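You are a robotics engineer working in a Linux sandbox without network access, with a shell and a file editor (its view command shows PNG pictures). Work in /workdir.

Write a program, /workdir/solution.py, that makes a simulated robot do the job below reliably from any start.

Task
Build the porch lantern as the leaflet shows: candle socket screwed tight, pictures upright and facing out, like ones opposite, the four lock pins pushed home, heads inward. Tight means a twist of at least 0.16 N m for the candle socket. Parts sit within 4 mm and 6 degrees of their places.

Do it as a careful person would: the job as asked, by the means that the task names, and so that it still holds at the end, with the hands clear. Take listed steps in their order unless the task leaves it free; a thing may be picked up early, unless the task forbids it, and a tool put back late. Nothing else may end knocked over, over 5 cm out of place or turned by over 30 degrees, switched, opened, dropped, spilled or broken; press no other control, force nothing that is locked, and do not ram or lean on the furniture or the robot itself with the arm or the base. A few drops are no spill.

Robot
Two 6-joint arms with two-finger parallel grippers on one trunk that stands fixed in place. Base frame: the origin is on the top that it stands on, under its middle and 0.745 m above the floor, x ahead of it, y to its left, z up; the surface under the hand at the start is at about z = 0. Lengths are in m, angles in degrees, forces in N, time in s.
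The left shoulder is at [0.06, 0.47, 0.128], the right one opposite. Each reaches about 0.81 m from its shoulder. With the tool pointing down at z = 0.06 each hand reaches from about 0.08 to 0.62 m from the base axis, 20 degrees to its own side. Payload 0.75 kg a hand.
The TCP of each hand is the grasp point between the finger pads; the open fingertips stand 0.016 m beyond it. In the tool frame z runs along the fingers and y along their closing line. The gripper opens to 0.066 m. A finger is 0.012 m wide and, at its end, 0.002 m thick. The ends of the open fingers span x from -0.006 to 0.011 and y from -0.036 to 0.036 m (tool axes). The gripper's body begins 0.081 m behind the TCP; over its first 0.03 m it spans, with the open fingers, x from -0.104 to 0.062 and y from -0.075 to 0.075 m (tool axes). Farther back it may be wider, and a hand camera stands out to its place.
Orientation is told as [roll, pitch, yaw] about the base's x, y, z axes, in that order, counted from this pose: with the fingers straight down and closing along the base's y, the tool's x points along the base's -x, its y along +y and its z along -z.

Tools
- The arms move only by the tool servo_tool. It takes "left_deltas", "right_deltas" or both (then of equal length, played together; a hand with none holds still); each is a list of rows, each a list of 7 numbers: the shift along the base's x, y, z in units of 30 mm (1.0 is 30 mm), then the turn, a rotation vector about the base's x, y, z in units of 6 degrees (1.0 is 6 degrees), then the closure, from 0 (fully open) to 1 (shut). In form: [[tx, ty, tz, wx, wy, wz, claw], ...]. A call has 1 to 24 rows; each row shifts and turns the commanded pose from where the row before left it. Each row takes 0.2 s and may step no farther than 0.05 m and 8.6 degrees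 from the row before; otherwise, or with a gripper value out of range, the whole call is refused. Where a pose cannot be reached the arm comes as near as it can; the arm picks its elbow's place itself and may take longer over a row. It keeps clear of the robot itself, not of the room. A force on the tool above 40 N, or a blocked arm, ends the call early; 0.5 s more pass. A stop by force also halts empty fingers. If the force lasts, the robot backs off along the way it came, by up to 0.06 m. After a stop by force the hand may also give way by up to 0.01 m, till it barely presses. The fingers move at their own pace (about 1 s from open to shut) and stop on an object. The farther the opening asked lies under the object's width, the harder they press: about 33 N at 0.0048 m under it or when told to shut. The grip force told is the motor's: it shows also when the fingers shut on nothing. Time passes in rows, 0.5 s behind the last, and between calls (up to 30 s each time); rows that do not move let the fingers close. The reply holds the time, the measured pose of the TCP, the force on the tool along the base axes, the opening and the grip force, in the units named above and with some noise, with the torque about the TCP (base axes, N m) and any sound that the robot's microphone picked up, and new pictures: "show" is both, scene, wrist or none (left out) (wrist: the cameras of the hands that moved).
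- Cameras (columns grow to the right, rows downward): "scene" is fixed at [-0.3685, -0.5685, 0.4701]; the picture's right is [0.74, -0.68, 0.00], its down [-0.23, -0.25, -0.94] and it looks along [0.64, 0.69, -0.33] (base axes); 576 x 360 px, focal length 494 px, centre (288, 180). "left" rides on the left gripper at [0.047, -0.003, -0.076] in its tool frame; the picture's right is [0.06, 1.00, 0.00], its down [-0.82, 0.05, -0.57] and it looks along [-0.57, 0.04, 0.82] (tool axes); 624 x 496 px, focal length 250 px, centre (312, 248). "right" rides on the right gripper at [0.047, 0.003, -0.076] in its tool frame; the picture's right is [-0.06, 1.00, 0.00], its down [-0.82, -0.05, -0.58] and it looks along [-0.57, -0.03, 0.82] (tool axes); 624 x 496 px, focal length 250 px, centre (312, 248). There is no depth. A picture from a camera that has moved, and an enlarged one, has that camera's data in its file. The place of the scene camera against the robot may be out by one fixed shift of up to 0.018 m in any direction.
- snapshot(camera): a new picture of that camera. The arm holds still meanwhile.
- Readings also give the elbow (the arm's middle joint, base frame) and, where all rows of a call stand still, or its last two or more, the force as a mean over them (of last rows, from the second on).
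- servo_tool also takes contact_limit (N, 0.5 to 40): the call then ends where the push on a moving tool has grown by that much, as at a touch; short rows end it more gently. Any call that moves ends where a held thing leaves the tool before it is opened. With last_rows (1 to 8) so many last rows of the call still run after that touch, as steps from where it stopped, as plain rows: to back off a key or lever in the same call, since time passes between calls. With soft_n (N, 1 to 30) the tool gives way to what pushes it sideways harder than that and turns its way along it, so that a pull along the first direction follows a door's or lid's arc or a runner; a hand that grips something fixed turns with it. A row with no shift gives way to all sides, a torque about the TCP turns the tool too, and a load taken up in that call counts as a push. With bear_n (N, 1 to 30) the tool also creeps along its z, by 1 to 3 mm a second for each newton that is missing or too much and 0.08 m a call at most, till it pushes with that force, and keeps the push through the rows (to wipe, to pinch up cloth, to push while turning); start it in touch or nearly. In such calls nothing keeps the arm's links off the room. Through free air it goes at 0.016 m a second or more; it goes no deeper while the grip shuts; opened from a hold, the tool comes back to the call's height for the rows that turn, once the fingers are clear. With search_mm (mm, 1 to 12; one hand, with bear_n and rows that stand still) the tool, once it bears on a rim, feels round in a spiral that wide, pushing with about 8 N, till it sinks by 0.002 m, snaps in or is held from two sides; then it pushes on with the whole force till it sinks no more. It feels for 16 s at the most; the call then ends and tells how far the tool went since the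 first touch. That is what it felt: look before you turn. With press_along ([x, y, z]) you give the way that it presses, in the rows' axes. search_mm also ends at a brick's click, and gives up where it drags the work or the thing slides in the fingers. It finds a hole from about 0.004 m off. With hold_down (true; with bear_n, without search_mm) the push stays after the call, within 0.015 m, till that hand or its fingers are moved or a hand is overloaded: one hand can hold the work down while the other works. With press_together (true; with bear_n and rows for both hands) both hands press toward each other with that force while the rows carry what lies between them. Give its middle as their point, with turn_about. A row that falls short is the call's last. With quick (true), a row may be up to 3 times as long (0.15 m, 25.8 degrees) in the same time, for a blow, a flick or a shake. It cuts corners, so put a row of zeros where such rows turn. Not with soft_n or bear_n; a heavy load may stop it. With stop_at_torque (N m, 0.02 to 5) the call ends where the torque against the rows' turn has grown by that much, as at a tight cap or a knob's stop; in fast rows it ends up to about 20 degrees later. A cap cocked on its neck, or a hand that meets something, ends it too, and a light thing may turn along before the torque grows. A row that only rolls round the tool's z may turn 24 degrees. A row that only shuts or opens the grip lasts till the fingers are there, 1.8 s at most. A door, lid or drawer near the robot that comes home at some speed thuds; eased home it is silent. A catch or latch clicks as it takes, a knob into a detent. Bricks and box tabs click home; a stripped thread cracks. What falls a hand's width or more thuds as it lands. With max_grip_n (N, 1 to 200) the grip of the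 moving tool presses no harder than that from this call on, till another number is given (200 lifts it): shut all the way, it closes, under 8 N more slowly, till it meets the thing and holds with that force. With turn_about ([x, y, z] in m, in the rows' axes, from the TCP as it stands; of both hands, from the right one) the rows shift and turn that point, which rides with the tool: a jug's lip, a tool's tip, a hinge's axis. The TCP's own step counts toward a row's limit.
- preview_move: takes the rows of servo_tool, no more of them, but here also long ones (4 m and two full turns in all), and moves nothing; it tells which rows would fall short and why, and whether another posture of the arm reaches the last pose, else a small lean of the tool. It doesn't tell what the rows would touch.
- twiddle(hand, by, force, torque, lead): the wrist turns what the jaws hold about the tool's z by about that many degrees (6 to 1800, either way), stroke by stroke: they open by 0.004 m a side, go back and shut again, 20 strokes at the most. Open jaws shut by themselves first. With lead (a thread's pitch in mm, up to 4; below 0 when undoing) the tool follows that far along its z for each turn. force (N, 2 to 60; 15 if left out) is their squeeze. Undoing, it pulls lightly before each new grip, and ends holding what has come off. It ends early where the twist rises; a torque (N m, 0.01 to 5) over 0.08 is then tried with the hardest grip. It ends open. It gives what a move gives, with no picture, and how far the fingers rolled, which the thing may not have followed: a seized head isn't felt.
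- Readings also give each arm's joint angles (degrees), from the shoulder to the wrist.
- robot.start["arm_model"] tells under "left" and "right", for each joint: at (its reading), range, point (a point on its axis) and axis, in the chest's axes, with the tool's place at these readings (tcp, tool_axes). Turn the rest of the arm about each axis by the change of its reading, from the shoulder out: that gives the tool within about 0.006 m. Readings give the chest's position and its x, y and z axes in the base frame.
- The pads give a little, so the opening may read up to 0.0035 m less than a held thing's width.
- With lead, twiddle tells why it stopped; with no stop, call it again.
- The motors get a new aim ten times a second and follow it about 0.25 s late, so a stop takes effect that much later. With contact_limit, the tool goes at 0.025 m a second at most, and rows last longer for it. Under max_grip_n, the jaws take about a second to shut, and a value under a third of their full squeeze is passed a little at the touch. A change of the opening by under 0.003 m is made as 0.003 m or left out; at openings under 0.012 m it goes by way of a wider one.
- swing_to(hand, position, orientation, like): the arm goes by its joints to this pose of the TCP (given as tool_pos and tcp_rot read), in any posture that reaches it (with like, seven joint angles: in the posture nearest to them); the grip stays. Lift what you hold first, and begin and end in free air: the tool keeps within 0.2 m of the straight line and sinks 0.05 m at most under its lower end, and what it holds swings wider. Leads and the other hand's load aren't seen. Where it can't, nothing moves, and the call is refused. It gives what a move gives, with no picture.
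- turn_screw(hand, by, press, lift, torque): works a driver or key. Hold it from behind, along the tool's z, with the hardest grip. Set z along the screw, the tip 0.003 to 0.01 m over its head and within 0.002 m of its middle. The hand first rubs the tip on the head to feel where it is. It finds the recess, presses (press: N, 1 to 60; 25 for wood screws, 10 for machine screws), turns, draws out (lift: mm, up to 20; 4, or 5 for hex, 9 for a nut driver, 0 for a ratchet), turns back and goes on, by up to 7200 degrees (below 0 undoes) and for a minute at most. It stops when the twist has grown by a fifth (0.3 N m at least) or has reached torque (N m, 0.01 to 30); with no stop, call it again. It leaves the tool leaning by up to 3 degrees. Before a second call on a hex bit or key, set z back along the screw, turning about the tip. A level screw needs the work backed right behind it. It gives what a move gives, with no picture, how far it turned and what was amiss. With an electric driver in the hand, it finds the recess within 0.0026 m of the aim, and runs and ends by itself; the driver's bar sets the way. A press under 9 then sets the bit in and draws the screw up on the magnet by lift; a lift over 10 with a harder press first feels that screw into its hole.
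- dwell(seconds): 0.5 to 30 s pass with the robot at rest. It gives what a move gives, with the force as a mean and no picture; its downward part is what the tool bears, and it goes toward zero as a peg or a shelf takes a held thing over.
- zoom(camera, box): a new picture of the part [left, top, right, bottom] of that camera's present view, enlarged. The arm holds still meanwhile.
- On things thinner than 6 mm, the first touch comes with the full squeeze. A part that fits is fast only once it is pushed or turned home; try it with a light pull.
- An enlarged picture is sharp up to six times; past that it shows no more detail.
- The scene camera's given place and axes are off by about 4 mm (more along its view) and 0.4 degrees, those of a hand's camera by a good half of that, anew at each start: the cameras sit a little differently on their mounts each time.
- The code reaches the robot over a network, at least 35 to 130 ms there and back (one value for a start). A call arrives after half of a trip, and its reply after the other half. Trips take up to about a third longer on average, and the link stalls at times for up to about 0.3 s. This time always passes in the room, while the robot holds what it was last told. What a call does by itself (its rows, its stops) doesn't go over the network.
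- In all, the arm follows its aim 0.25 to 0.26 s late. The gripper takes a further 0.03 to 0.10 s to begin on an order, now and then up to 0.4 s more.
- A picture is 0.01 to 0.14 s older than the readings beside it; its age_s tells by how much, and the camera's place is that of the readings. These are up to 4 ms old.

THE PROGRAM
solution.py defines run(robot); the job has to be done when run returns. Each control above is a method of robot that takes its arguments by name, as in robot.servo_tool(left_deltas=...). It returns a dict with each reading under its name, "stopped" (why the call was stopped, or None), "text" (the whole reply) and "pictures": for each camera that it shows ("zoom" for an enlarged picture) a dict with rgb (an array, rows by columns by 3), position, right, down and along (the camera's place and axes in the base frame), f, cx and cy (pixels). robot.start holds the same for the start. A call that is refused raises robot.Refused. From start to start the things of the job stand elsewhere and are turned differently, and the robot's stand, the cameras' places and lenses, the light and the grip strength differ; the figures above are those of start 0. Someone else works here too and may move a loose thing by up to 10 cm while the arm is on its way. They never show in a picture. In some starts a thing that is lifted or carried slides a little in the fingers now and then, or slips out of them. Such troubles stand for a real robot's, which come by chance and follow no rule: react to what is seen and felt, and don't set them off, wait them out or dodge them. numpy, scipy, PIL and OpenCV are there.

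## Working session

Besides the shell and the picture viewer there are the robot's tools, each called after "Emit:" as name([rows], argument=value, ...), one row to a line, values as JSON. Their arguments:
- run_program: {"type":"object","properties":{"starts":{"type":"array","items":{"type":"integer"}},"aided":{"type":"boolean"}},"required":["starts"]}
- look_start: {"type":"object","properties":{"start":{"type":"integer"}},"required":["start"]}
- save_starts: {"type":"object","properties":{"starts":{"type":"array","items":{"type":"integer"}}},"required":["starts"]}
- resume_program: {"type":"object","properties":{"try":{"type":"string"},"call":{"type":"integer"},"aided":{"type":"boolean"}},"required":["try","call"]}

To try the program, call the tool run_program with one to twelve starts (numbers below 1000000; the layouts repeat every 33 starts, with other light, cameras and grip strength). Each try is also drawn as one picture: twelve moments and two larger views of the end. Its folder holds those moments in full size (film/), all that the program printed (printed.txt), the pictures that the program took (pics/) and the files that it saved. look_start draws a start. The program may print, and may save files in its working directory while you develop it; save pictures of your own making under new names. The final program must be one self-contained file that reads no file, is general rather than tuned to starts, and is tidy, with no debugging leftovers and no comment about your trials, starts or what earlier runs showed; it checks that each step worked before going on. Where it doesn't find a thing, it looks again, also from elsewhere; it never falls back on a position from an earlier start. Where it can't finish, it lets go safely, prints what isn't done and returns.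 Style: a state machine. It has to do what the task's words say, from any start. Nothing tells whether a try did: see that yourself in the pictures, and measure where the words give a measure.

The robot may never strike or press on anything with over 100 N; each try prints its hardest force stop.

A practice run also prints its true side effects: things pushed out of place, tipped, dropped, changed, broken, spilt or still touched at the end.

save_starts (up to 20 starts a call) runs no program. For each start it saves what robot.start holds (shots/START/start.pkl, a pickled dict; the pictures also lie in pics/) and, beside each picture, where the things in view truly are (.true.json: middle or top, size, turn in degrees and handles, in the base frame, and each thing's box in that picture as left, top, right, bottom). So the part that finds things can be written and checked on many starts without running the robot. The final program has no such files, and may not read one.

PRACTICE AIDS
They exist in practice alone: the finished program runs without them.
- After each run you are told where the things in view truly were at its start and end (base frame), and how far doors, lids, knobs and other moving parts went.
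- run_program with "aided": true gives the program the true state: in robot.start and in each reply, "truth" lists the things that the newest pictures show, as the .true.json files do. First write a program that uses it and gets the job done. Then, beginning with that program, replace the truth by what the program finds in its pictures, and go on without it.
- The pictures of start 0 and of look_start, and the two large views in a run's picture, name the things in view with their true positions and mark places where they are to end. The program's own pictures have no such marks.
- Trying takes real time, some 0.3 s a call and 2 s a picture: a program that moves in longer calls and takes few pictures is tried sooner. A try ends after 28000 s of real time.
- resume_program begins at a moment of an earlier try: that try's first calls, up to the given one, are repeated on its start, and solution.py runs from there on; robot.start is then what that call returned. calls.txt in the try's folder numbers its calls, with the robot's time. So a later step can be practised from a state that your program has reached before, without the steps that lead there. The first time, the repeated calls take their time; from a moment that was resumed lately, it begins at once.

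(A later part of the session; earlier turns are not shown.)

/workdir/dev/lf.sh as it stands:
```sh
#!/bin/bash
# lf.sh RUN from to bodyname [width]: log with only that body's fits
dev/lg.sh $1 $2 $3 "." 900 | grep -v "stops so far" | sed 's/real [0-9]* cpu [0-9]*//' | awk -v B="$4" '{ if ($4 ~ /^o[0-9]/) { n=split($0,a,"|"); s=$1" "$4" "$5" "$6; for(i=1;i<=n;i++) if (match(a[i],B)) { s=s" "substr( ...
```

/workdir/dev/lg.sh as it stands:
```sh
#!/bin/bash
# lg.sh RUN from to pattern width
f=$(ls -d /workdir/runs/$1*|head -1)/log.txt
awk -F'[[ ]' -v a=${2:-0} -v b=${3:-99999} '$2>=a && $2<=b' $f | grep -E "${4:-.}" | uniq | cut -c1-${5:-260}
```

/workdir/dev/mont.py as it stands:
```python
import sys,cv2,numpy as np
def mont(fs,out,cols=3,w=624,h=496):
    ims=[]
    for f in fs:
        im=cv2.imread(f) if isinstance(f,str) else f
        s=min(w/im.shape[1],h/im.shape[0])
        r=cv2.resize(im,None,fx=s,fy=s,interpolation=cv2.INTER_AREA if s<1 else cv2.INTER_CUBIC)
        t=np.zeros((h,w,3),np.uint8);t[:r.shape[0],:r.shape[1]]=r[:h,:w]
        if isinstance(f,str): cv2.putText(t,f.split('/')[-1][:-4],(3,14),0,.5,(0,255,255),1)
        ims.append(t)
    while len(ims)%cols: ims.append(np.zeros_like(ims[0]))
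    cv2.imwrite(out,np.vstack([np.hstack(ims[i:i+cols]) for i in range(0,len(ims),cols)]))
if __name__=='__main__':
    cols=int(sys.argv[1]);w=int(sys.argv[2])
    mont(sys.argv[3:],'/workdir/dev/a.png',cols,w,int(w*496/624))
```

View /workdir/dev/a.png

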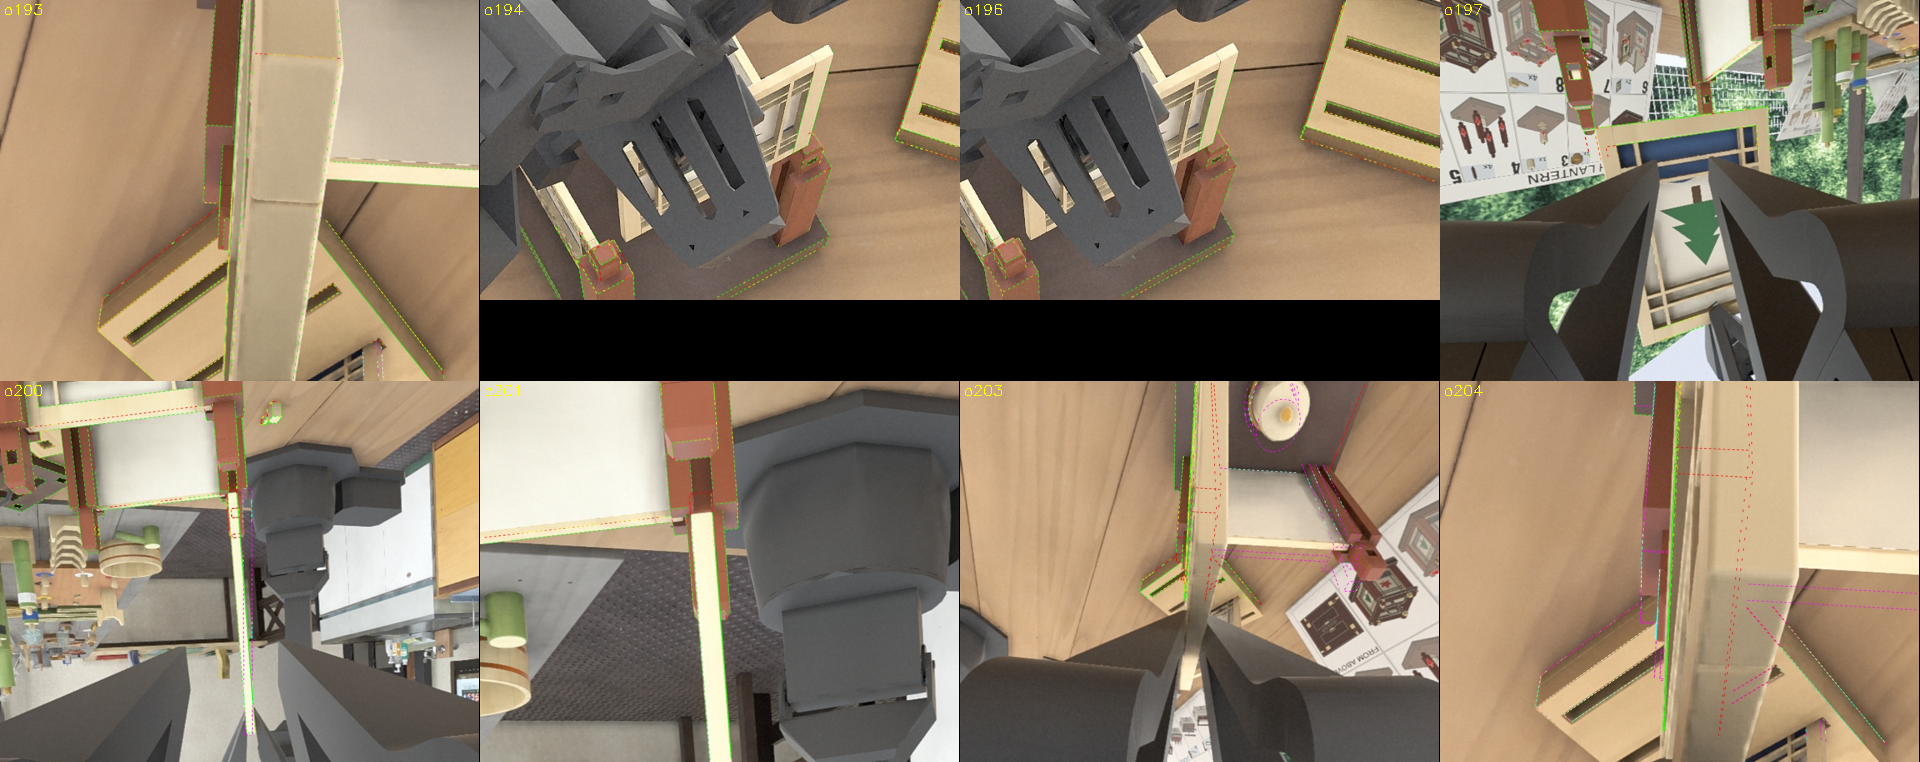

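```bash
cd /workdir; dev/lf.sh 035_start29 965 1059 "panel0" 400 | grep -v " mv \| grip "; dev/lf.sh 035_start29 150 174 "base" 500 | grep -E "adv|grip"; cd runs/035_start29; python ../../dev/mont.py 4 480 $PWD/o1{50,53,55,57,58,59,60,62}.jpg
```

```text
[965 o146 left z1.9 panel0 180 0.87 s0.3 0.4
[965] PLAN 3.8 panel0 left grip189 lean60 [ 54.  -0. 137.] -> [414.  97.  34.] short56 5s
[965] == carry 
[968] == align 
[969 o147 left z1.8 panel0 168 0.76 s0.7 0.3
[969]  doubt 3.88 miss [[0.2, -1.2, 46.0], [0.8, -1.3, 46.0]] inhand [ 2.6 -0.9 -1.  -0.3 -0.5  0. ]
[970 o148 left z3.5 panel0 246 0.82 s0.8 0.2
[970]  doubt 3.70 miss [[-0.1, -1.1, 45.7], [0.5, -1.1, 45.9]] inhand [ 2.9 -0.8 -1.1 -0.3 -0.6 -0. ]
[971 o149 scene z4.1 panel0 137 0.70 s2.6 2.9 panel0 135 0.85 s1.9 2.9
[971]  doubt 2.24 miss [[-8.2, -5.2, 43.0], [-4.5, -1.0, 49.1]] inhand [ 7.4  4.4 -0.9  0.9 -3.8 -2.8]
[972 o150 scene z6.0 panel0 79 0.79 s0.8 0.3
[972]  doubt 1.94 miss [[-8.5, -5.3, 43.0], [-4.7, -1.0, 49.1]] inhand [ 7.5  4.6 -0.9  0.8 -3.7 -2.9]
[973 o151 scene z6.0 panel0 76 0.79 s0.7 0.2
[973]  doubt 1.78 miss [[-8.6, -5.3, 43.1], [-4.8, -1.0, 49.0]] inhand [ 7.5  4.6 -0.9  0.7 -3.7 -2.9]
[977 o152 right z1.4 panel0 96 0.72 s3.0 2.9 panel0 94 0.96 s0.9 3.2
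[977]  doubt 4.09 miss [[-5.8, -2.5, 44.6], [-3.8, -0.5, 49.4]] inhand [ 6.1  2.9  1.1  0.8 -3.  -1.3]
[978 o153 right z2.8 panel0 124 0.92 s0.4 1.1
[978]  doubt 3.70 miss [[-6.1, -1.4, 44.3], [-4.2, 0.3, 49.3]] inhand [ 6.9  2.3  0.9  0.6 -3.1 -1.1]
[979 o154 right z4.7 panel0 96 0.98 s0.4 0.1
[979]  doubt 3.68 miss [[-6.1, -1.3, 44.3], [-4.2, 0.4, 49.3]] inhand [ 7.   2.2  0.9  0.6 -3.1 -1.1]
[983 o155 right z1.9 panel0 91 0.83 s1.6 3.0
[983]  doubt 0.33 miss [[-7.1, 3.1, 43.2], [-6.0, 3.7, 49.2]] inhand [ 9.7  0.1 -0.3  0.2 -3.7 -0.3]
[984 o156 right z5.5 panel0 78 0.76 s0.6 0.2
[984]  doubt 0.30 miss [[-7.2, 3.3, 43.2], [-6.0, 3.8, 49.2]] inhand [ 9.8  0.  -0.3  0.1 -3.7 -0.3]
[985 o157 right z4.3 panel0 94 0.93 s0.4 0.1
[985] == insert 
[994]  adv l left -0.1 (lat|left|F) 2.0|19.1|5 1.1|15.8|6 0.8|13.7|6 0.7|11.9|6 0.4|9.6|5 0.3|6.5|4 0.2|4.6|5 0.2|2.0|5 0.4|-0.1|5 rot [0.1 0.1 0.1] w 4.0
[1002]  adv l left -0.9 (lat|left|F) 0.7|12.8|5 0.5|11.1|4 1.3|8.7|4 0.8|6.3|5 0.6|3.2|5 1.0|2.1|5 0.5|1.3|5 0.6|-0.9|5 rot [-0.1 -0.3 -0.4] w 4.0
[1003 o158 left z1.7 panel0 159 0.68 s1.2 0.1 panel0 158 0.82 s0.4 1.4
[1003]  doubt 8.98 miss [[-1.0, 0.8, 8.3], [-0.7, 0.4, 8.5]] inhand [10.7  0.2 -1.8  0.4 -4.2  0.2]
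[1004 o159 left z3.4 panel0 235 0.92 s0.4 0.5
[1004]  doubt 7.79 miss [[-1.7, 1.3, 7.6], [-1.3, 1.0, 8.4]] inhand [11.5  0.2 -2.   0.3 -4.5  0.2]
[1018]  adv l left -0.3 (lat|left|F) 1.3|14.8|3 0.8|14.2|6 1.8|13.6|6 1.5|12.6|4 1.6|11.7|5 0.9|10.5|6 1.0|8.8|6 3.4|5.6|4 3.8|5.1|6 0.7|4.7|4 1.4|3.8|7 1.1|1.8|8 0.9|1.0|8 0.6|-0.3|8 rot [-0.2 -0.4 -0.3] w 4.0
[1018]  doubt 7.80 miss [[-0.1, -0.5, -6.9], [0.6, -0.3, -7.8]] inhand [11.5  0.2 -2.   0.3 -4.5  0.2]
[1018] == press 
[1042]  adv l left -1.0 (lat|left|F) 1.8|75.3|8 2.9|72.6|10 3.5|69.5|10 2.8|64.1|11 3.3|59.7|10 2.6|53.9|9 2.5|48.9|9 3.0|45.8|10 3.4|42.7|9 2.5|39.0|9 3.2|37.0|10 2.5|33.8|11 3.5|33.0|14 3.2|30.1|13 2.8|28.1|16 2.8|25.0|16 4.6|23.5|19 4.2|20.9|17 3.5|18.8|20 2.6|13.4|20 2.6|9.4|21 2.2|4.0|20 2.8|1.7|21 1.9|-1.0|21 rot [-0.9 -1.3 -0.5] w 4.0
[1049]  adv l left -0.2 (lat|left|F) 0.4|22.8|11 0.7|17.2|10 0.2|11.4|10 0.9|5.1|10 0.9|-0.2|10 rot [0.2 0.2 0.2] w 13.0
[1050 o160 left z2.6
[1051 o161 scene z4.8 panel0 42 0.00 s0.0 BAD 0.0 panel0 42 0.00 s0.0 BAD 0.0
[1055 o162 left z1.6 panel0 133 0.39 s0.2 BAD 1.9 panel0 134 0.38 s0.3 BAD 1.9
[1059 o163 left z1.3 panel0 393 0.21 s2.1 BAD 16.0 panel0 392 0.21 s1.6 BAD 15.7
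[1059] SEATED panel0 [ 0. -0.  0.  0. -0.  0.] dd 30.52 fast False base [383.9  47.8] 55.5
[1059] FAILED verify the panel is not where it was left
[151]  adv l left 1.0 (lat|left|F) 2.1|19.0|1 1.0|16.6|3 0.9|12.9|4 1.4|11.1|4 0.2|5.1|4 0.3|2.9|4 0.3|1.0|4 rot [-0.2  0.  -0.3] w 21.7
[152]  grip l 0.0 -> 7.1 26.8 shift [-0.2 -0.2 -1.4]
```

View /workdir/dev/a.png

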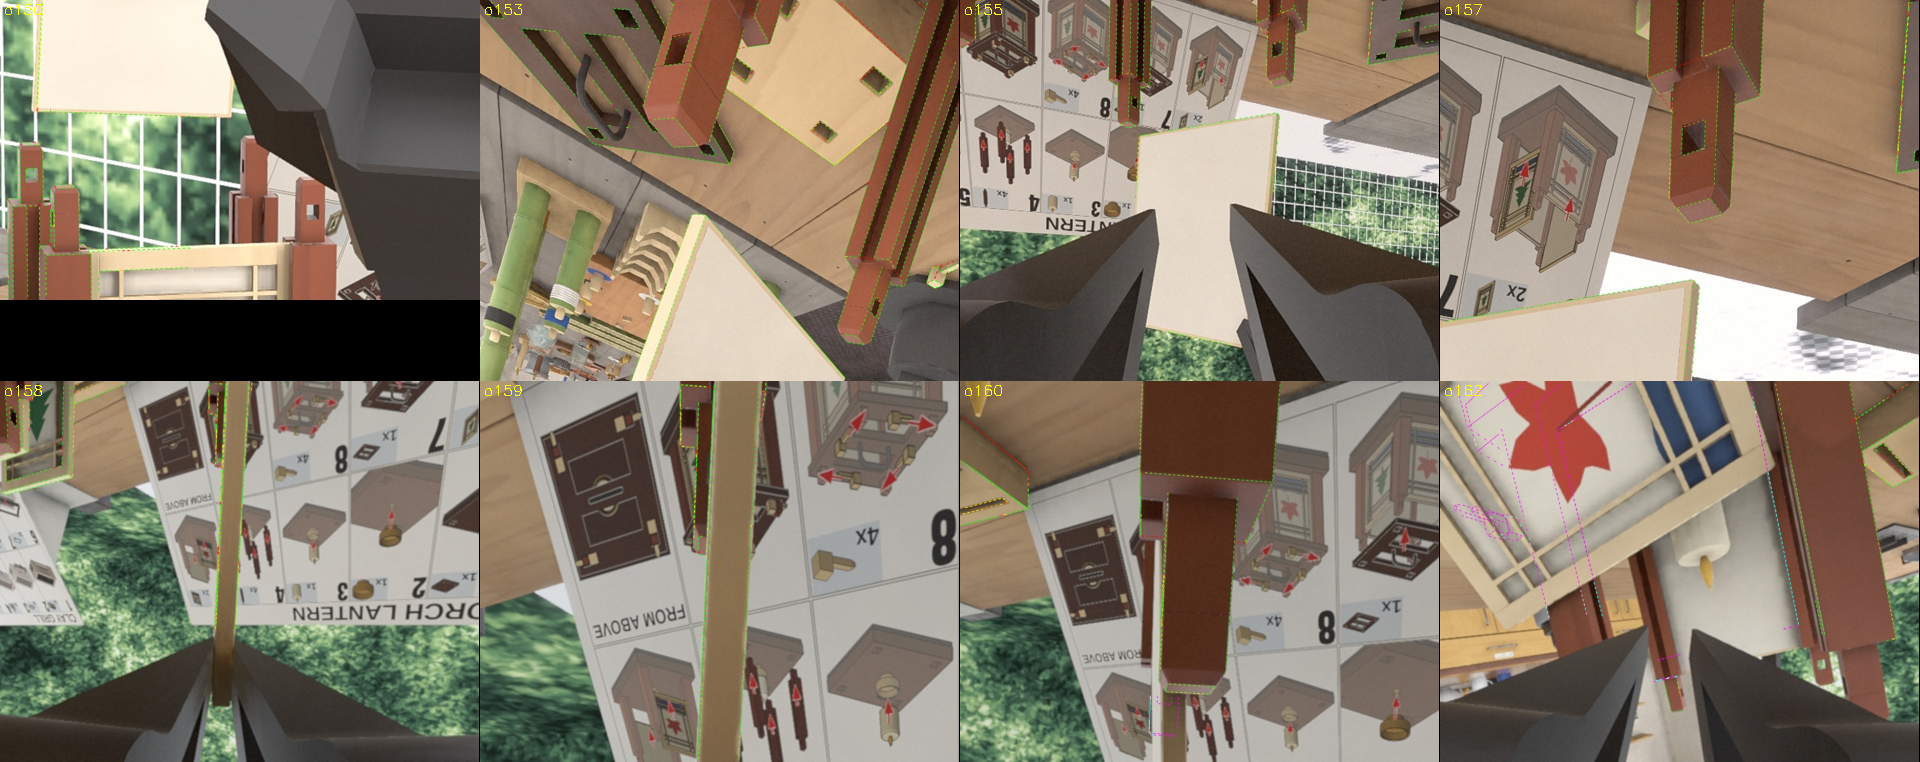

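```bash
cd /workdir; wc -l src/*.py; cat src/z_job.py
```

```text
   178 src/a_base.py
   220 src/b_shapes.py
   191 src/c_vision.py
   225 src/d_world.py
   248 src/e_arm.py
   147 src/f_find.py
   138 src/g_plan.py
   258 src/h_eyes.py
   469 src/i_grips.py
   571 src/z_job.py
  2645 total
# ---------------------------------------------------------------- the job

TIGHT = 0.29
HOME = 2.5 * MM
MOST_SETBACKS = 8
MOST_ROUNDS = 120
MOST_WINDING = 8 * 360 * DEG
PLAYS = {SOCKET: spread([0.3, 0.3, 1.5], 0.5), CANDLE: spread([0.5, 0.5, 2], [0.7, 0.7, 5]),
         POST: spread(0.3, [0.5, 0.5, 1.5]), PANEL: spread(0.6, 0.5), FRAME: spread(0.8, 0.4),
         PIN: spread([2, 0.4, 0.4], 3)}
JOSTLED = spread([1, 1, 0.05], [0.05, 0.05, 0.6])


class Job:
    """The state machine. Each state is a method that returns the next state.

    `choose` settles what comes next. A part goes by `approach`, `grasp`, `carry`, `align`, `insert`,
    `press`, `release` and `verify`. A state whose check fails leads to `recover`.
    """

    def __init__(self, robot):
        self.world = World()
        self.link = Link(robot, self.world)
        self.left, self.right = (Arm(self.world, self.link, name) for name in ('left', 'right'))
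        self.eyes = Eyes(self.world, self.link)
        add = self.world.add
        self.base, self.frame = add('base', BASE), add('frame', FRAME)
        self.socket, self.candle = add('socket', SOCKET), add('candle', CANDLE)
        self.holder, self.rack = add('post holder', POST_HOLDER), add('panel holder', PANEL_HOLDER)
        self.leaflet = add('leaflet', LEAFLET)
        self.posts = [add('post', POST) for _ in range(4)]
        self.panels = [add('panel', PANEL) for _ in range(4)]
        self.pins = [add('pin', PIN) for _ in range(4)]
        self.parts = [self.socket, self.candle, *self.posts, *self.panels, self.frame, *self.pins]
        self.post_seats = [post_seat(self.base, corner) for corner in range(4)]
        self.panel_seats, self.frame_seats, self.pin_seats = [], [], []
        self.state, self.move, self.passed = 'calibrate', None, set()
        self.rounds, self.setbacks, self.wound = 0, 0, 0.0

    def run(self):
        while self.state:
            try:
                self.state = getattr(self, self.state)()
            except (StepFailed, np.linalg.LinAlgError) as failure:
                print(f'{self.state}: {failure}')
                self.setbacks += 1
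                self.state = 'recover' if self.setbacks < MOST_SETBACKS else 'give_up'

    # ------------------------------------------------------------ helpers

    def other(self, arm):
        return self.right if arm is self.left else self.left

    def park(self, arm):
        joints = np.array([-25 * arm.side, -42, 108, 0, 80, 0]) * DEG
        if norm(joints - arm.joints) > 0.1:
            travel(arm, joints)

    def free_arm(self, point):
        """The empty hand that is nearest to a point, with the other one out of its way."""
        arm = nearest_arm([arm for arm in self.world.arms if not arm.held], point)
        if not self.other(arm).held:
            self.park(self.other(arm))
        return arm

    def noise(self):
        return min(0.5 * self.setbacks, 2)

    def back_off(self, arm, opening):
        """Opens the fingers and draws the hand back."""
        arm.held = None
        arm.set_opening(min(opening, WIDEST))
        arm.shift(-arm.pose()[:3, 2] * STANDOFF, 6 * MM)

    # ------------------------------------------------------------ getting to know the table

    def calibrate(self):
        """Finds the base and learns from it how the arms truly stand."""
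        self.world.floor, self.world.area[1, 0] = TALLEST, 0.52
        self.base.known = False
        for arm in self.world.arms:
            arm.doubt_calibration()
        self.park(self.right)
        for _ in range(8):
            if not self.base.known:
                self.eyes.scan(self.left, [self.base], np.array([0.34, 0.08, 0]))
        if not self.base.known:
            raise StepFailed('the base was not found')
        album = self.eyes.calibrate(self.left, self.base, 6)
        self.park(self.left)
        album += self.eyes.calibrate(self.right, self.base, 6)
        self.eyes.recalibrate(self.base, album)
        self.passed.add('calibrate')
        return 'survey'

    def survey(self):
        """Looks over the table till every thing is found, first round where a lost one was last."""
        wanted = [body for body in self.world.bodies if not body.known and body is not self.rack]
        if 'survey' in self.passed:
            wanted = [body for body in wanted if body is not self.leaflet]
        self.eyes.times_seen[:] = 0
        for view, side in enumerate([-1] * 3 + [1] * 4 + [-1, -1, 1, 1] * 3):
            missing = [body for body in wanted if not body.known]
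            if not missing:
                break
            self.world.floor = min(max(2 * body.shape.half[2] for body in missing) + 0.03, TALLEST)
            focus = missing[0].last_place if view < 5 else None
            self.eyes.scan(self.free_arm(np.array([0.3, side, 0]) if focus is None else focus), missing, focus)
            self.fill_holders()
        self.passed.add('survey')
        self.world.floor, self.world.area = 0.0, WORK_AREA
        missing = [body for body in wanted if not body.known and body is not self.leaflet]
        if missing:
            raise StepFailed(f'the {missing[0].name} was not found')
        return 'choose'

    def seek(self):
        """Looks for a thing that the pictures no longer show where it was, with the hands kept high."""
        body = min(self.doubted(), key=lambda one: one.parent is not None)
        body.agreement = TRUSTED
        if body.parent is None and body in self.parts:
            body.lose()
        elif body.parent is None:
            self.world.floor = TALLEST
            for arm in self.world.arms:
                self.park(arm)
            if not self.eyes.relocate(self.free_arm(body.middle()), body) and (body.load() or body is self.base):
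                body.miss()
                raise StepFailed(f'the {body.name} was not found again')
        else:
            body.loosen(body.slack)
            if not self.examine(body, self.free_arm(body.middle()), 2):
                body.lose()
        return 'choose'

    def doubted(self):
        return [body for body in self.world.bodies if body.known and body.agreement < DOUBTED
                and body not in (self.left.held, self.right.held)]

    def fill_holders(self):
        """A found holder tells where its posts are, and the panels where their holder is."""
        if self.holder.known and 'posts' not in self.passed:
            self.passed.add('posts')
            for post, place in zip(self.posts, POST_PLACES):
                post.put(self.holder, self.holder.pose() @ pose(place * MM), IN_HOLDER)
                post.sunk = POST_FOOT * MM
        if all(panel.known for panel in self.panels) and not self.rack.known:
            rails = np.array([apply(panel.pose(), UP * PANEL_HEIGHT * MM) for panel in self.panels])
            across = np.linalg.svd(rails[:, :2] - rails[:, :2].mean(0))[2][0]
            normals = np.array([panel.pose()[:2, 1] for panel in self.panels])
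            normal = np.sign(normals @ across) @ normals * np.sign(across @ rails[0, :2])
            where = pose(rails.mean(0) * (1, 1, 0), rot_z(np.arctan2(-normal[0], normal[1])))
            self.rack.put(None, where, spread([7, 5, 0.3], [0.1, 0.1, 2.5]), SHOVED)
            for panel, slot, rail in zip(self.panels, RACK_SLOTS, sorted(apply(inverse(where), rails)[:, 1] / MM)):
                lean = np.clip((slot - rail) / PANEL_HEIGHT, -3 * DEG, 3 * DEG)
                panel.put(self.rack, where @ pose(np.array([0, slot, RACK_FLOOR]) * MM, rot_x(lean)), IN_RACK)
                panel.sunk = 18 * MM

    def study_posts(self):
        """Looks at the posts' heads from three sides for their grooves and holes."""
        posts, arm, lines = [post for post in self.posts if not post.seat], self.free_arm(self.holder.middle()), []
        for _ in range(3):
            heads = np.vstack([apply(post.pose(), box(12, 12, 110, POST_TOP) * MM) for post in posts])
            self.eyes.aim(arm, heads, posts, (0.16, 0.26), lines, steep=0.65)
            self.eyes.look(arm.camera, [self.holder], heads)
            for post in posts:
                self.eyes.orient(post)
            lines.append(self.eyes.line_of_sight(arm.camera, heads))
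        if not all(post.votes.any() for post in posts):
            raise StepFailed('the grooves of the posts were not made out')
        return 'choose'

    def study_panels(self):
        """Reads the panels' pictures, and settles their sides by the way the frame is best put on."""
        for attempt in range(10):
            unread = [panel for panel in self.panels if not panel.kind]
            if not unread:
                break
            panel = max(unread, key=lambda body: norm(body.middle()[:2]))
            facing = np.sign(panel.pose()[:3, 1] @ panel.middle()) * (-1 if attempt % 3 == 2 else 1)
            motif, arm = apply(panel.pose(), MOTIF[::7] * (1, facing, 1)), self.free_arm(panel.middle())
            self.eyes.aim(arm, motif, distances=(0.2, 0.32), steep=0.85)
            self.eyes.look(arm.camera, [self.rack, *unread])
            for panel in unread:
                self.eyes.identify(panel)
        if sorted(str(panel.kind) for panel in self.panels) != ['maple', 'maple', 'pine', 'pine']:
            for panel in self.panels:
                panel.kind = None
            raise StepFailed('the pictures on the panels were not made out')
        posts = [seat.body for seat in self.post_seats]
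        quarter = min((0, 1), key=lambda first: Planner(
            self.world, [self.frame], [frame_seat(self.base, posts, first + half) for half in (0, 2)]).best()[0])
        self.frame_seats = [frame_seat(self.base, posts, quarter + half) for half in (0, 2)]
        self.panel_seats = [panel_seat(self.base, posts, (quarter + side) % 4) for side in range(4)]
        self.pin_seats = [pin_seat(post) for post in posts]
        return 'choose'

    # ------------------------------------------------------------ settling what comes next

    def next_step(self):
        """The parts and the seats of the first step of the leaflet that is not done."""
        maples, pines = ([panel for panel in self.panels if panel.kind in (kind, None)] for kind in ('maple', 'pine'))
        steps = [([self.socket], socket_seats(self.base)), ([self.candle], candle_seats(self.socket)),
                 (self.posts, self.post_seats), (maples, self.panel_seats[::2]), (pines, self.panel_seats[1::2]),
                 ([self.frame], self.frame_seats), (self.pins, self.pin_seats)]
        for parts, seats in steps:
            bodies = [body for body in parts if not body.seat]
            if bodies:
                return bodies, [seat for seat in seats if not seat.body]
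        return [], []

    def room_making_move(self):
        """A move that clears the place where the lantern is to stand, or draws a far base there; each is tried once."""
        small = [self.socket, self.candle, *self.pins]
        for body in (*small, self.base):
            if body in self.passed or self.socket.seat:
                continue
            self.passed.add(body)
            goal = building_place(self.world, self.base, small if body in small else [])
            future = [(blend(self.base.pose(), goal, share), BASE) for share in (0.5, 1)]
            if body in self.pins:
                move = plan_clearing(self.world, body, future + [(goal, LANTERN)], self.parts[:-4])
            elif np.allclose(goal, self.base.pose()):
                move = None
            elif body in small:
                move = plan_clearing(self.world, body, future, [])
            else:
                move = Planner(self.world, [body], [Seat(None, goal)]).best()[1]
            if move:
                return move
        return None

    def choose(self):
        """Settles which part comes next, and with which hand and grip."""
        self.rounds += 1
        if self.rounds > MOST_ROUNDS:
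            return 'give_up'
        if 'calibrate' not in self.passed:
            return 'calibrate'
        self.world.floor = 0.0
        if self.doubted():
            return 'seek'
        if 'survey' not in self.passed or not all(body.known for body in (self.base, self.holder, *self.parts)):
            return 'survey'
        bodies, seats = self.next_step()
        started = [body for body in self.parts if body.seat and not body.fast]
        held = [arm.held for arm in self.world.arms if arm.held]
        self.move = None if held or started else self.room_making_move()
        if self.move:
            return 'approach'
        if started:
            seat = started[0].seat
            self.move = Planner(self.world, started[:1], [seat], self.noise()).finish(seat, seat.shortfall(started[0]))
        elif not bodies:
            return 'inspect'
        elif bodies[0].shape is POST and not all(post.votes.any() for post in bodies):
            return 'study_posts'
        elif bodies[0].shape is PANEL and not self.panel_seats:
            return 'study_panels'
        else:
            self.move = plan_move(self.world, held or bodies, seats, self.noise())
        if not self.move:
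            raise StepFailed(f'no grip brings the {(started or bodies)[0].name} to its place')
        return 'carry' if held else 'approach'

    # ------------------------------------------------------------ taking a part

    def approach(self):
        """Brings the open hand to the part, and looks at it twice on the way."""
        body, arm, grip = self.move.body, self.move.arm, self.move.grip
        if self.other(arm).held is not body:
            self.park(self.other(arm))
        arm.set_opening(min(grip.width + SPARE, WIDEST))
        for back in (70 * MM, STANDOFF):
            before = body.pose()
            joints = arm.joints_for(drawn_back(before @ grip.pose, back))
            if back > STANDOFF and Room(arm).clearance(joints) < 10 * MM:
                continue
            travel(arm, joints)
            if not any(body in self.eyes.look(arm.camera, [body], margin=margin) for margin in (0.025, 0.08)):
                body.miss()
                raise StepFailed(f'the {body.name} is not where it was')
            if body.shape is POST and self.eyes.orient(body) or norm(difference(before, body.pose())[:3]) > 12 * MM:
                raise StepFailed(f'the {body.name} does not stand as planned')
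        return 'pinch' if isinstance(grip, Pinch) else 'grasp'

    def reach_in(self):
        """Moves the open fingers round the part."""
        arm, goal = self.move.arm, self.move.body.pose() @ self.move.grip.pose
        if arm.advance(goal, apply(goal, [PINCH]), goal[:3, 2], 3.5 * MM, patience=12 * MM) > 3 * MM:
            arm.shift(-goal[:3, 2] * STANDOFF)
            raise StepFailed(f'the fingers did not get round the {self.move.body.name}')

    def grasp(self):
        """Closes the fingers on the part and takes it from where it is."""
        body, arm, grip = self.move.body, self.move.arm, self.move.grip
        self.reach_in()
        arm.set_opening(0)
        if abs(arm.opening + 1.2 * MM - grip.width) > 1.8 * MM:
            self.back_off(arm, grip.width + SPARE)
            raise StepFailed(f'the fingers did not close on the {body.name}')
        giver = self.other(arm)
        body.origin = (body.parent, body.local, body.sunk, body.slack) if body.sunk else None
        take_in_hand(body, arm, grip)
        if body is self.base:
            return 'drag'
        if body.seat:
            return 'screw' if body is self.socket else 'press'
        if giver.held:
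            self.back_off(giver, giver.grip.width + SPARE)
            self.park(giver)
            self.eyes.look(arm.camera, [body])
            return 'choose'
        self.eyes.look(arm.camera, [body])
        arm.shift((body.pose()[:3, 2] if body.sunk else UP) * (body.sunk + HOVER))
        body.sunk = 0.0
        body.loosen(body.slack / 16)
        self.eyes.look(arm.camera, [body])
        return 'carry'

    def drag(self):
        """Slides the base over the table."""
        self.move.arm.shift((self.move.seat.home() - self.base.pose())[:3, 3] * (1, 1, 0))
        return 'release'

    def carry(self):
        """Takes the part to just before its seat, or to where the other hand is to take it."""
        body, arm, seat = self.move.body, self.move.arm, self.move.seat
        self.park(self.other(arm))
        travel(arm, arm.joints_for((seat.home() if self.move.then else seat.waiting()) @ inverse(body.local)))
        body.loosen(body.slack / 36)
        if not self.move.then:
            return 'align' if seat.mates else 'press'
        for camera in (arm.camera, self.eyes.scene):
            self.eyes.look(camera, [body])
        self.move = self.move.then
        return 'approach'

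    # ------------------------------------------------------------ putting it in

    def tool_goal(self, gap):
        """The tool's pose that brings the held part to a gap before its first touch."""
        return self.move.seat.path(gap) @ inverse(self.move.body.local)

    def sight(self, cameras):
        """Measures the held part against its mates, as a whole and where they are to meet."""
        body, seat = self.move.body, self.move.seat
        pairs = np.stack([apply(body.pose(), seat.keys), seat.targets()], axis=1)
        for camera in cameras:
            self.eyes.look(camera, [body, *seat.mates], np.vstack([body.corners(), *pairs]), 0.02)
            for pair in pairs:
                if norm(seat.doubt(body)) > 0.4 * seat.play:
                    self.eyes.look(camera, [body, *seat.mates], pair, 0.02)

    def align(self):
        """Lines the part up with its seat, by its own hand's camera and from the side."""
        body, arm, seat = self.move.body, self.move.arm, self.move.seat
        self.sight([arm.camera, self.eyes.scene])
        for _ in range(2):
            doubt, observer = seat.doubt(body), self.other(arm)
            if norm(doubt) > 0.55 * seat.play:
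                points = np.vstack([apply(body.pose(), seat.keys), seat.targets()])
                points = np.vstack([points + offset for offset in box(8, 8, -4, 12) * MM])
                future = arm.solids(arm.joints_for(self.tool_goal(self.move.short - seat.depth)))
                self.eyes.aim(observer, points, unlike=[doubt / norm(doubt)], extra=future, steep=0.4)
                self.sight([observer.camera])
        if self.base.agreement < DOUBTED + 0.1:
            self.base.miss()
            raise StepFailed('the base is not where it was')
        return 'insert'

    def feed(self, gap, step, way=None, **options):
        """Moves the held part along its seat's way to a gap; gives what is left of that way."""
        goal, seat = self.tool_goal(gap), self.move.seat
        keys = apply(goal @ self.move.body.local, seat.keys if seat.mates else [(0, 0, 0)])
        return self.move.arm.advance(goal, keys, seat.heading() if way is None else way, step, **options)

    def insert(self):
        """Starts the part in its seat, and feels whether it goes in."""
        body, arm, seat = self.move.body, self.move.arm, self.move.seat
        if body.shape is PIN:
            self.feed(HOVER / 2, 2 * MM, -UP)
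        else:
            if seat.lead_in:
                self.feed(seat.lead_in - 5 * MM, 2.5 * MM)
            self.feed(10 * MM, 3 * MM)
        self.sight([arm.camera])
        reach = min(seat.depth - self.move.short, 7 * MM)
        if self.feed(-reach, 1.8 * MM, guided=reach - 3 * MM) > reach - 3.5 * MM:
            raise StepFailed(f'the {body.name} did not go in')
        body.seat, seat.body = seat, body
        return 'screw' if body is self.socket else 'press'

    def press(self):
        """Moves the part on till it is home, or as near to that as the hand can go."""
        seat, short = self.move.seat, self.move.short
        beyond = 0.0 if short else 4 * MM if seat.parent and seat.way[2] else 1.5 * MM
        self.feed(short - seat.depth - beyond, 5 * MM, guided=np.inf, patience=8 * MM)
        return 'release'

    def pinch(self):
        """Squeezes a pin home between its head and the far side of the tenon."""
        pin, arm, grip = self.move.body, self.move.arm, self.move.grip
        self.reach_in()
        arm.close_along(grip.width + 2 * MM, PINCHED, pin.seat.heading() * (grip.width - PINCHED) / 2)
        arm.set_opening(0)
        out = arm.opening + 1.2 * MM - PINCHED
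        out, doubt = (max(out, 0), 0.5) if out > -1.5 * MM else (pin.seat.shortfall(pin) / 2, 8)
        pin.put(pin.seat.parent, pin.seat.home() @ pose((-out, 0, 0)), spread([doubt, 0.5, 0.5], 2), PLAYS[PIN])
        self.back_off(arm, arm.opening + SPARE)
        return 'verify'

    def screw(self):
        """Turns the socket by one stroke, and presses on it so that the base does not turn along."""
        arm, tight = self.move.arm, False
        arm.relax()
        arm.push(-UP * 9 * MM)
        end = arm.joints[5] + Room(arm, [self.base]).free_roll(1, self.move.grip.width + SPARE)
        self.wound += max(end - arm.joints[5], 90 * DEG)
        if arm.roll(end - arm.joints[5], 5 * DEG, stop_at_torque=0.1):
            arm.relax()
            arm.push(-UP * 9 * MM)
            for _ in range(int((end - arm.joints[5]) / (2 * DEG))):
                arm.roll(2 * DEG, 1.1 * DEG)
                tight = arm.twist() > TIGHT
                if tight:
                    break
        self.base.loosen(spread([1, 1, 0], [0, 0, 2]))
        return 'release' if tight else 'regrip'

    def regrip(self):
        """Lets go of the socket and turns the hand back for the next stroke."""
        arm, grip = self.move.arm, self.move.grip
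        self.let_go(grip.width + SPARE)
        if self.wound > MOST_WINDING:
            self.socket.unseat()
            self.socket.sunk, self.wound = 8 * MM, 0.0
            raise StepFailed('the socket does not come tight')
        arm.roll(Room(arm, [self.base]).free_roll(-1, grip.width + SPARE), 8 * DEG)
        self.eyes.look(arm.camera, [self.socket, self.base])
        spin = yaw_of(inverse(self.socket.pose()) @ arm.pose() @ inverse(grip.pose))
        self.socket.put(self.base, self.socket.pose() @ pose(rotation=rot_z(spin)), PLAYS[SOCKET])
        return 'grasp'

    def let_go(self, opening):
        """Leaves the part in its seat or on the table."""
        body, arm, seat = self.move.body, self.move.arm, self.move.seat
        where = body.pose()
        arm.relax()
        if body.seat:
            out = max(seat.shortfall(body), 0) if body.shape in (PIN, SOCKET) else 0
            body.put(seat.parent, seat.home() @ pose(-seat.way * out), PLAYS[body.shape])
            self.base.loosen(JOSTLED)
        else:
            resting = pose(where[:3, 3] * (1, 1, 0), rot_z(yaw_of(where)))
            body.put(None, resting, spread([1.5, 1.5, 0.3], [0.2, 0.2, 5]), SHOVED)
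        self.back_off(arm, opening)

    def release(self):
        """Lets go; how far in the part has come is then left to the pictures."""
        body, seat = self.move.body, self.move.seat
        out = max(seat.shortfall(body), 0) if body.shape is not PIN else 0
        self.let_go(self.move.grip.width + LOOSE)
        if body.seat:
            body.loosen(spread(np.abs(seat.way) * (3 + out / MM / 2), 0))
        return 'verify'

    # ------------------------------------------------------------ checking

    def examine(self, body, arm, first_view=0):
        """Looks at a part, also from new places, till it is clear how it sits; False if it does not show.

        A look from above tells the height poorly, so a part that seems to stand out is looked at again.
        """
        seen, lines, seat = False, [], body.seat
        for view in range(first_view, 4):
            if view > 1:
                self.eyes.aim(arm, body.corners(), [body], unlike=lines, steep=0.5)
            camera = self.eyes.scene if view == 1 else arm.camera
            seen |= body in self.eyes.look(camera, [body, self.base], body.corners(), 0.03)
            lines.append(self.eyes.line_of_sight(arm.camera, body.corners()))
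            if seen and (not seat or seat.depth_doubt(body) < MM):
                if not seat or view or not seat.way[2] or seat.shortfall(body) < HOME:
                    break
                body.loosen(spread([0, 0, 3], 0))
        return seen

    def verify(self):
        """Checks that the part sits where it should; else it is pressed again, or taken out."""
        body, seat = self.move.body, self.move.body.seat
        if not self.examine(body, self.move.arm):
            body.miss()
            raise StepFailed(f'the {body.name} is not where it was left')
        if seat:
            out = seat.shortfall(body)
            if out > seat.depth - 2 * MM:
                body.unseat()
                body.sunk = max(seat.depth + seat.lead_in - out, 0) * abs(seat.way[2])
                raise StepFailed(f'the {body.name} is not in its seat')
            body.fast = out < HOME
            if body.fast:
                self.setbacks = 0
            elif not self.move.short:
                raise StepFailed(f'the {body.name} stands {out / MM:.0f} mm out')
        return 'choose'

    def inspect(self):
        """Looks the finished lantern over, and takes the hands away."""
        arm = self.free_arm(self.base.middle())
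        for pin in self.pins:
            pin.loosen(PLAYS[PIN])
        heads = np.vstack([pin.corners() for pin in self.pins])
        self.eyes.aim(arm, heads, self.pins, (0.2, 0.35), steep=0.9)
        self.eyes.look(arm.camera, [self.frame, *self.pins])
        for pin in self.pins:
            pin.fast = pin.seat.shortfall(pin) < 3 * MM
        if not all(pin.fast for pin in self.pins):
            raise StepFailed('a pin has come out again')
        return 'finish'

    # ------------------------------------------------------------ when a step fails

    def recover(self):
        """Frees a held part from its seat, or the hand from a seated part, for a new try."""
        if self.move and not self.move.body.known:
            self.guess_fall(self.move.body, self.move.seat)
        for arm in self.world.arms:
            arm.anchor()
            body, seat = arm.held, self.move and self.move.seat
            if body and (body.seat or body is self.base):
                self.let_go(arm.grip.width + LOOSE)
            elif body:
                body.loosen(body.slack / 9)
                if seat and seat.mates and norm((seat.waiting() - body.pose())[:3, 3]) < 0.06:
                    arm.shift(-seat.heading() * max(seat.depth + seat.lead_in + 12 * MM - seat.shortfall(body), 5 * MM))
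        return 'choose'

    def guess_fall(self, body, seat):
        """A part that slipped right over its holder or its seat is first sought there."""
        def over(where):
            return norm((where - body.pose())[:2, 3]) < 12 * MM
        if body.origin and over(body.origin[0].pose() @ body.origin[1]):
            holder, local, body.sunk, slack = body.origin
            body.put(holder, holder.pose() @ local, slack)
        elif seat and seat.mates and over(seat.home()):
            body.put(seat.parent, seat.home(), PLAYS[body.shape] + spread(np.abs(seat.way) * 8, 0))
            body.seat, seat.body = seat, body
        body.agreement, self.move = 0.0, None

    def give_up(self):
        """Sets down what a hand still holds."""
        for arm in self.world.arms:
            with contextlib.suppress(StepFailed):
                if arm.held and not arm.held.seat and arm.held is not self.base:
                    set_down(arm)
            with contextlib.suppress(StepFailed):
                if arm.held:
                    self.back_off(arm, arm.grip.width + SPARE)
        return 'finish'

    def finish(self):
        for arm in self.world.arms:
            with contextlib.suppress(StepFailed):
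                self.park(arm)
        undone = [body.name for body in self.parts if not body.fast]
        print('Not in place: ' + ', '.join(undone) if undone else 'The lantern is built.')
        return None


def run(robot):
    Job(robot).run()
```

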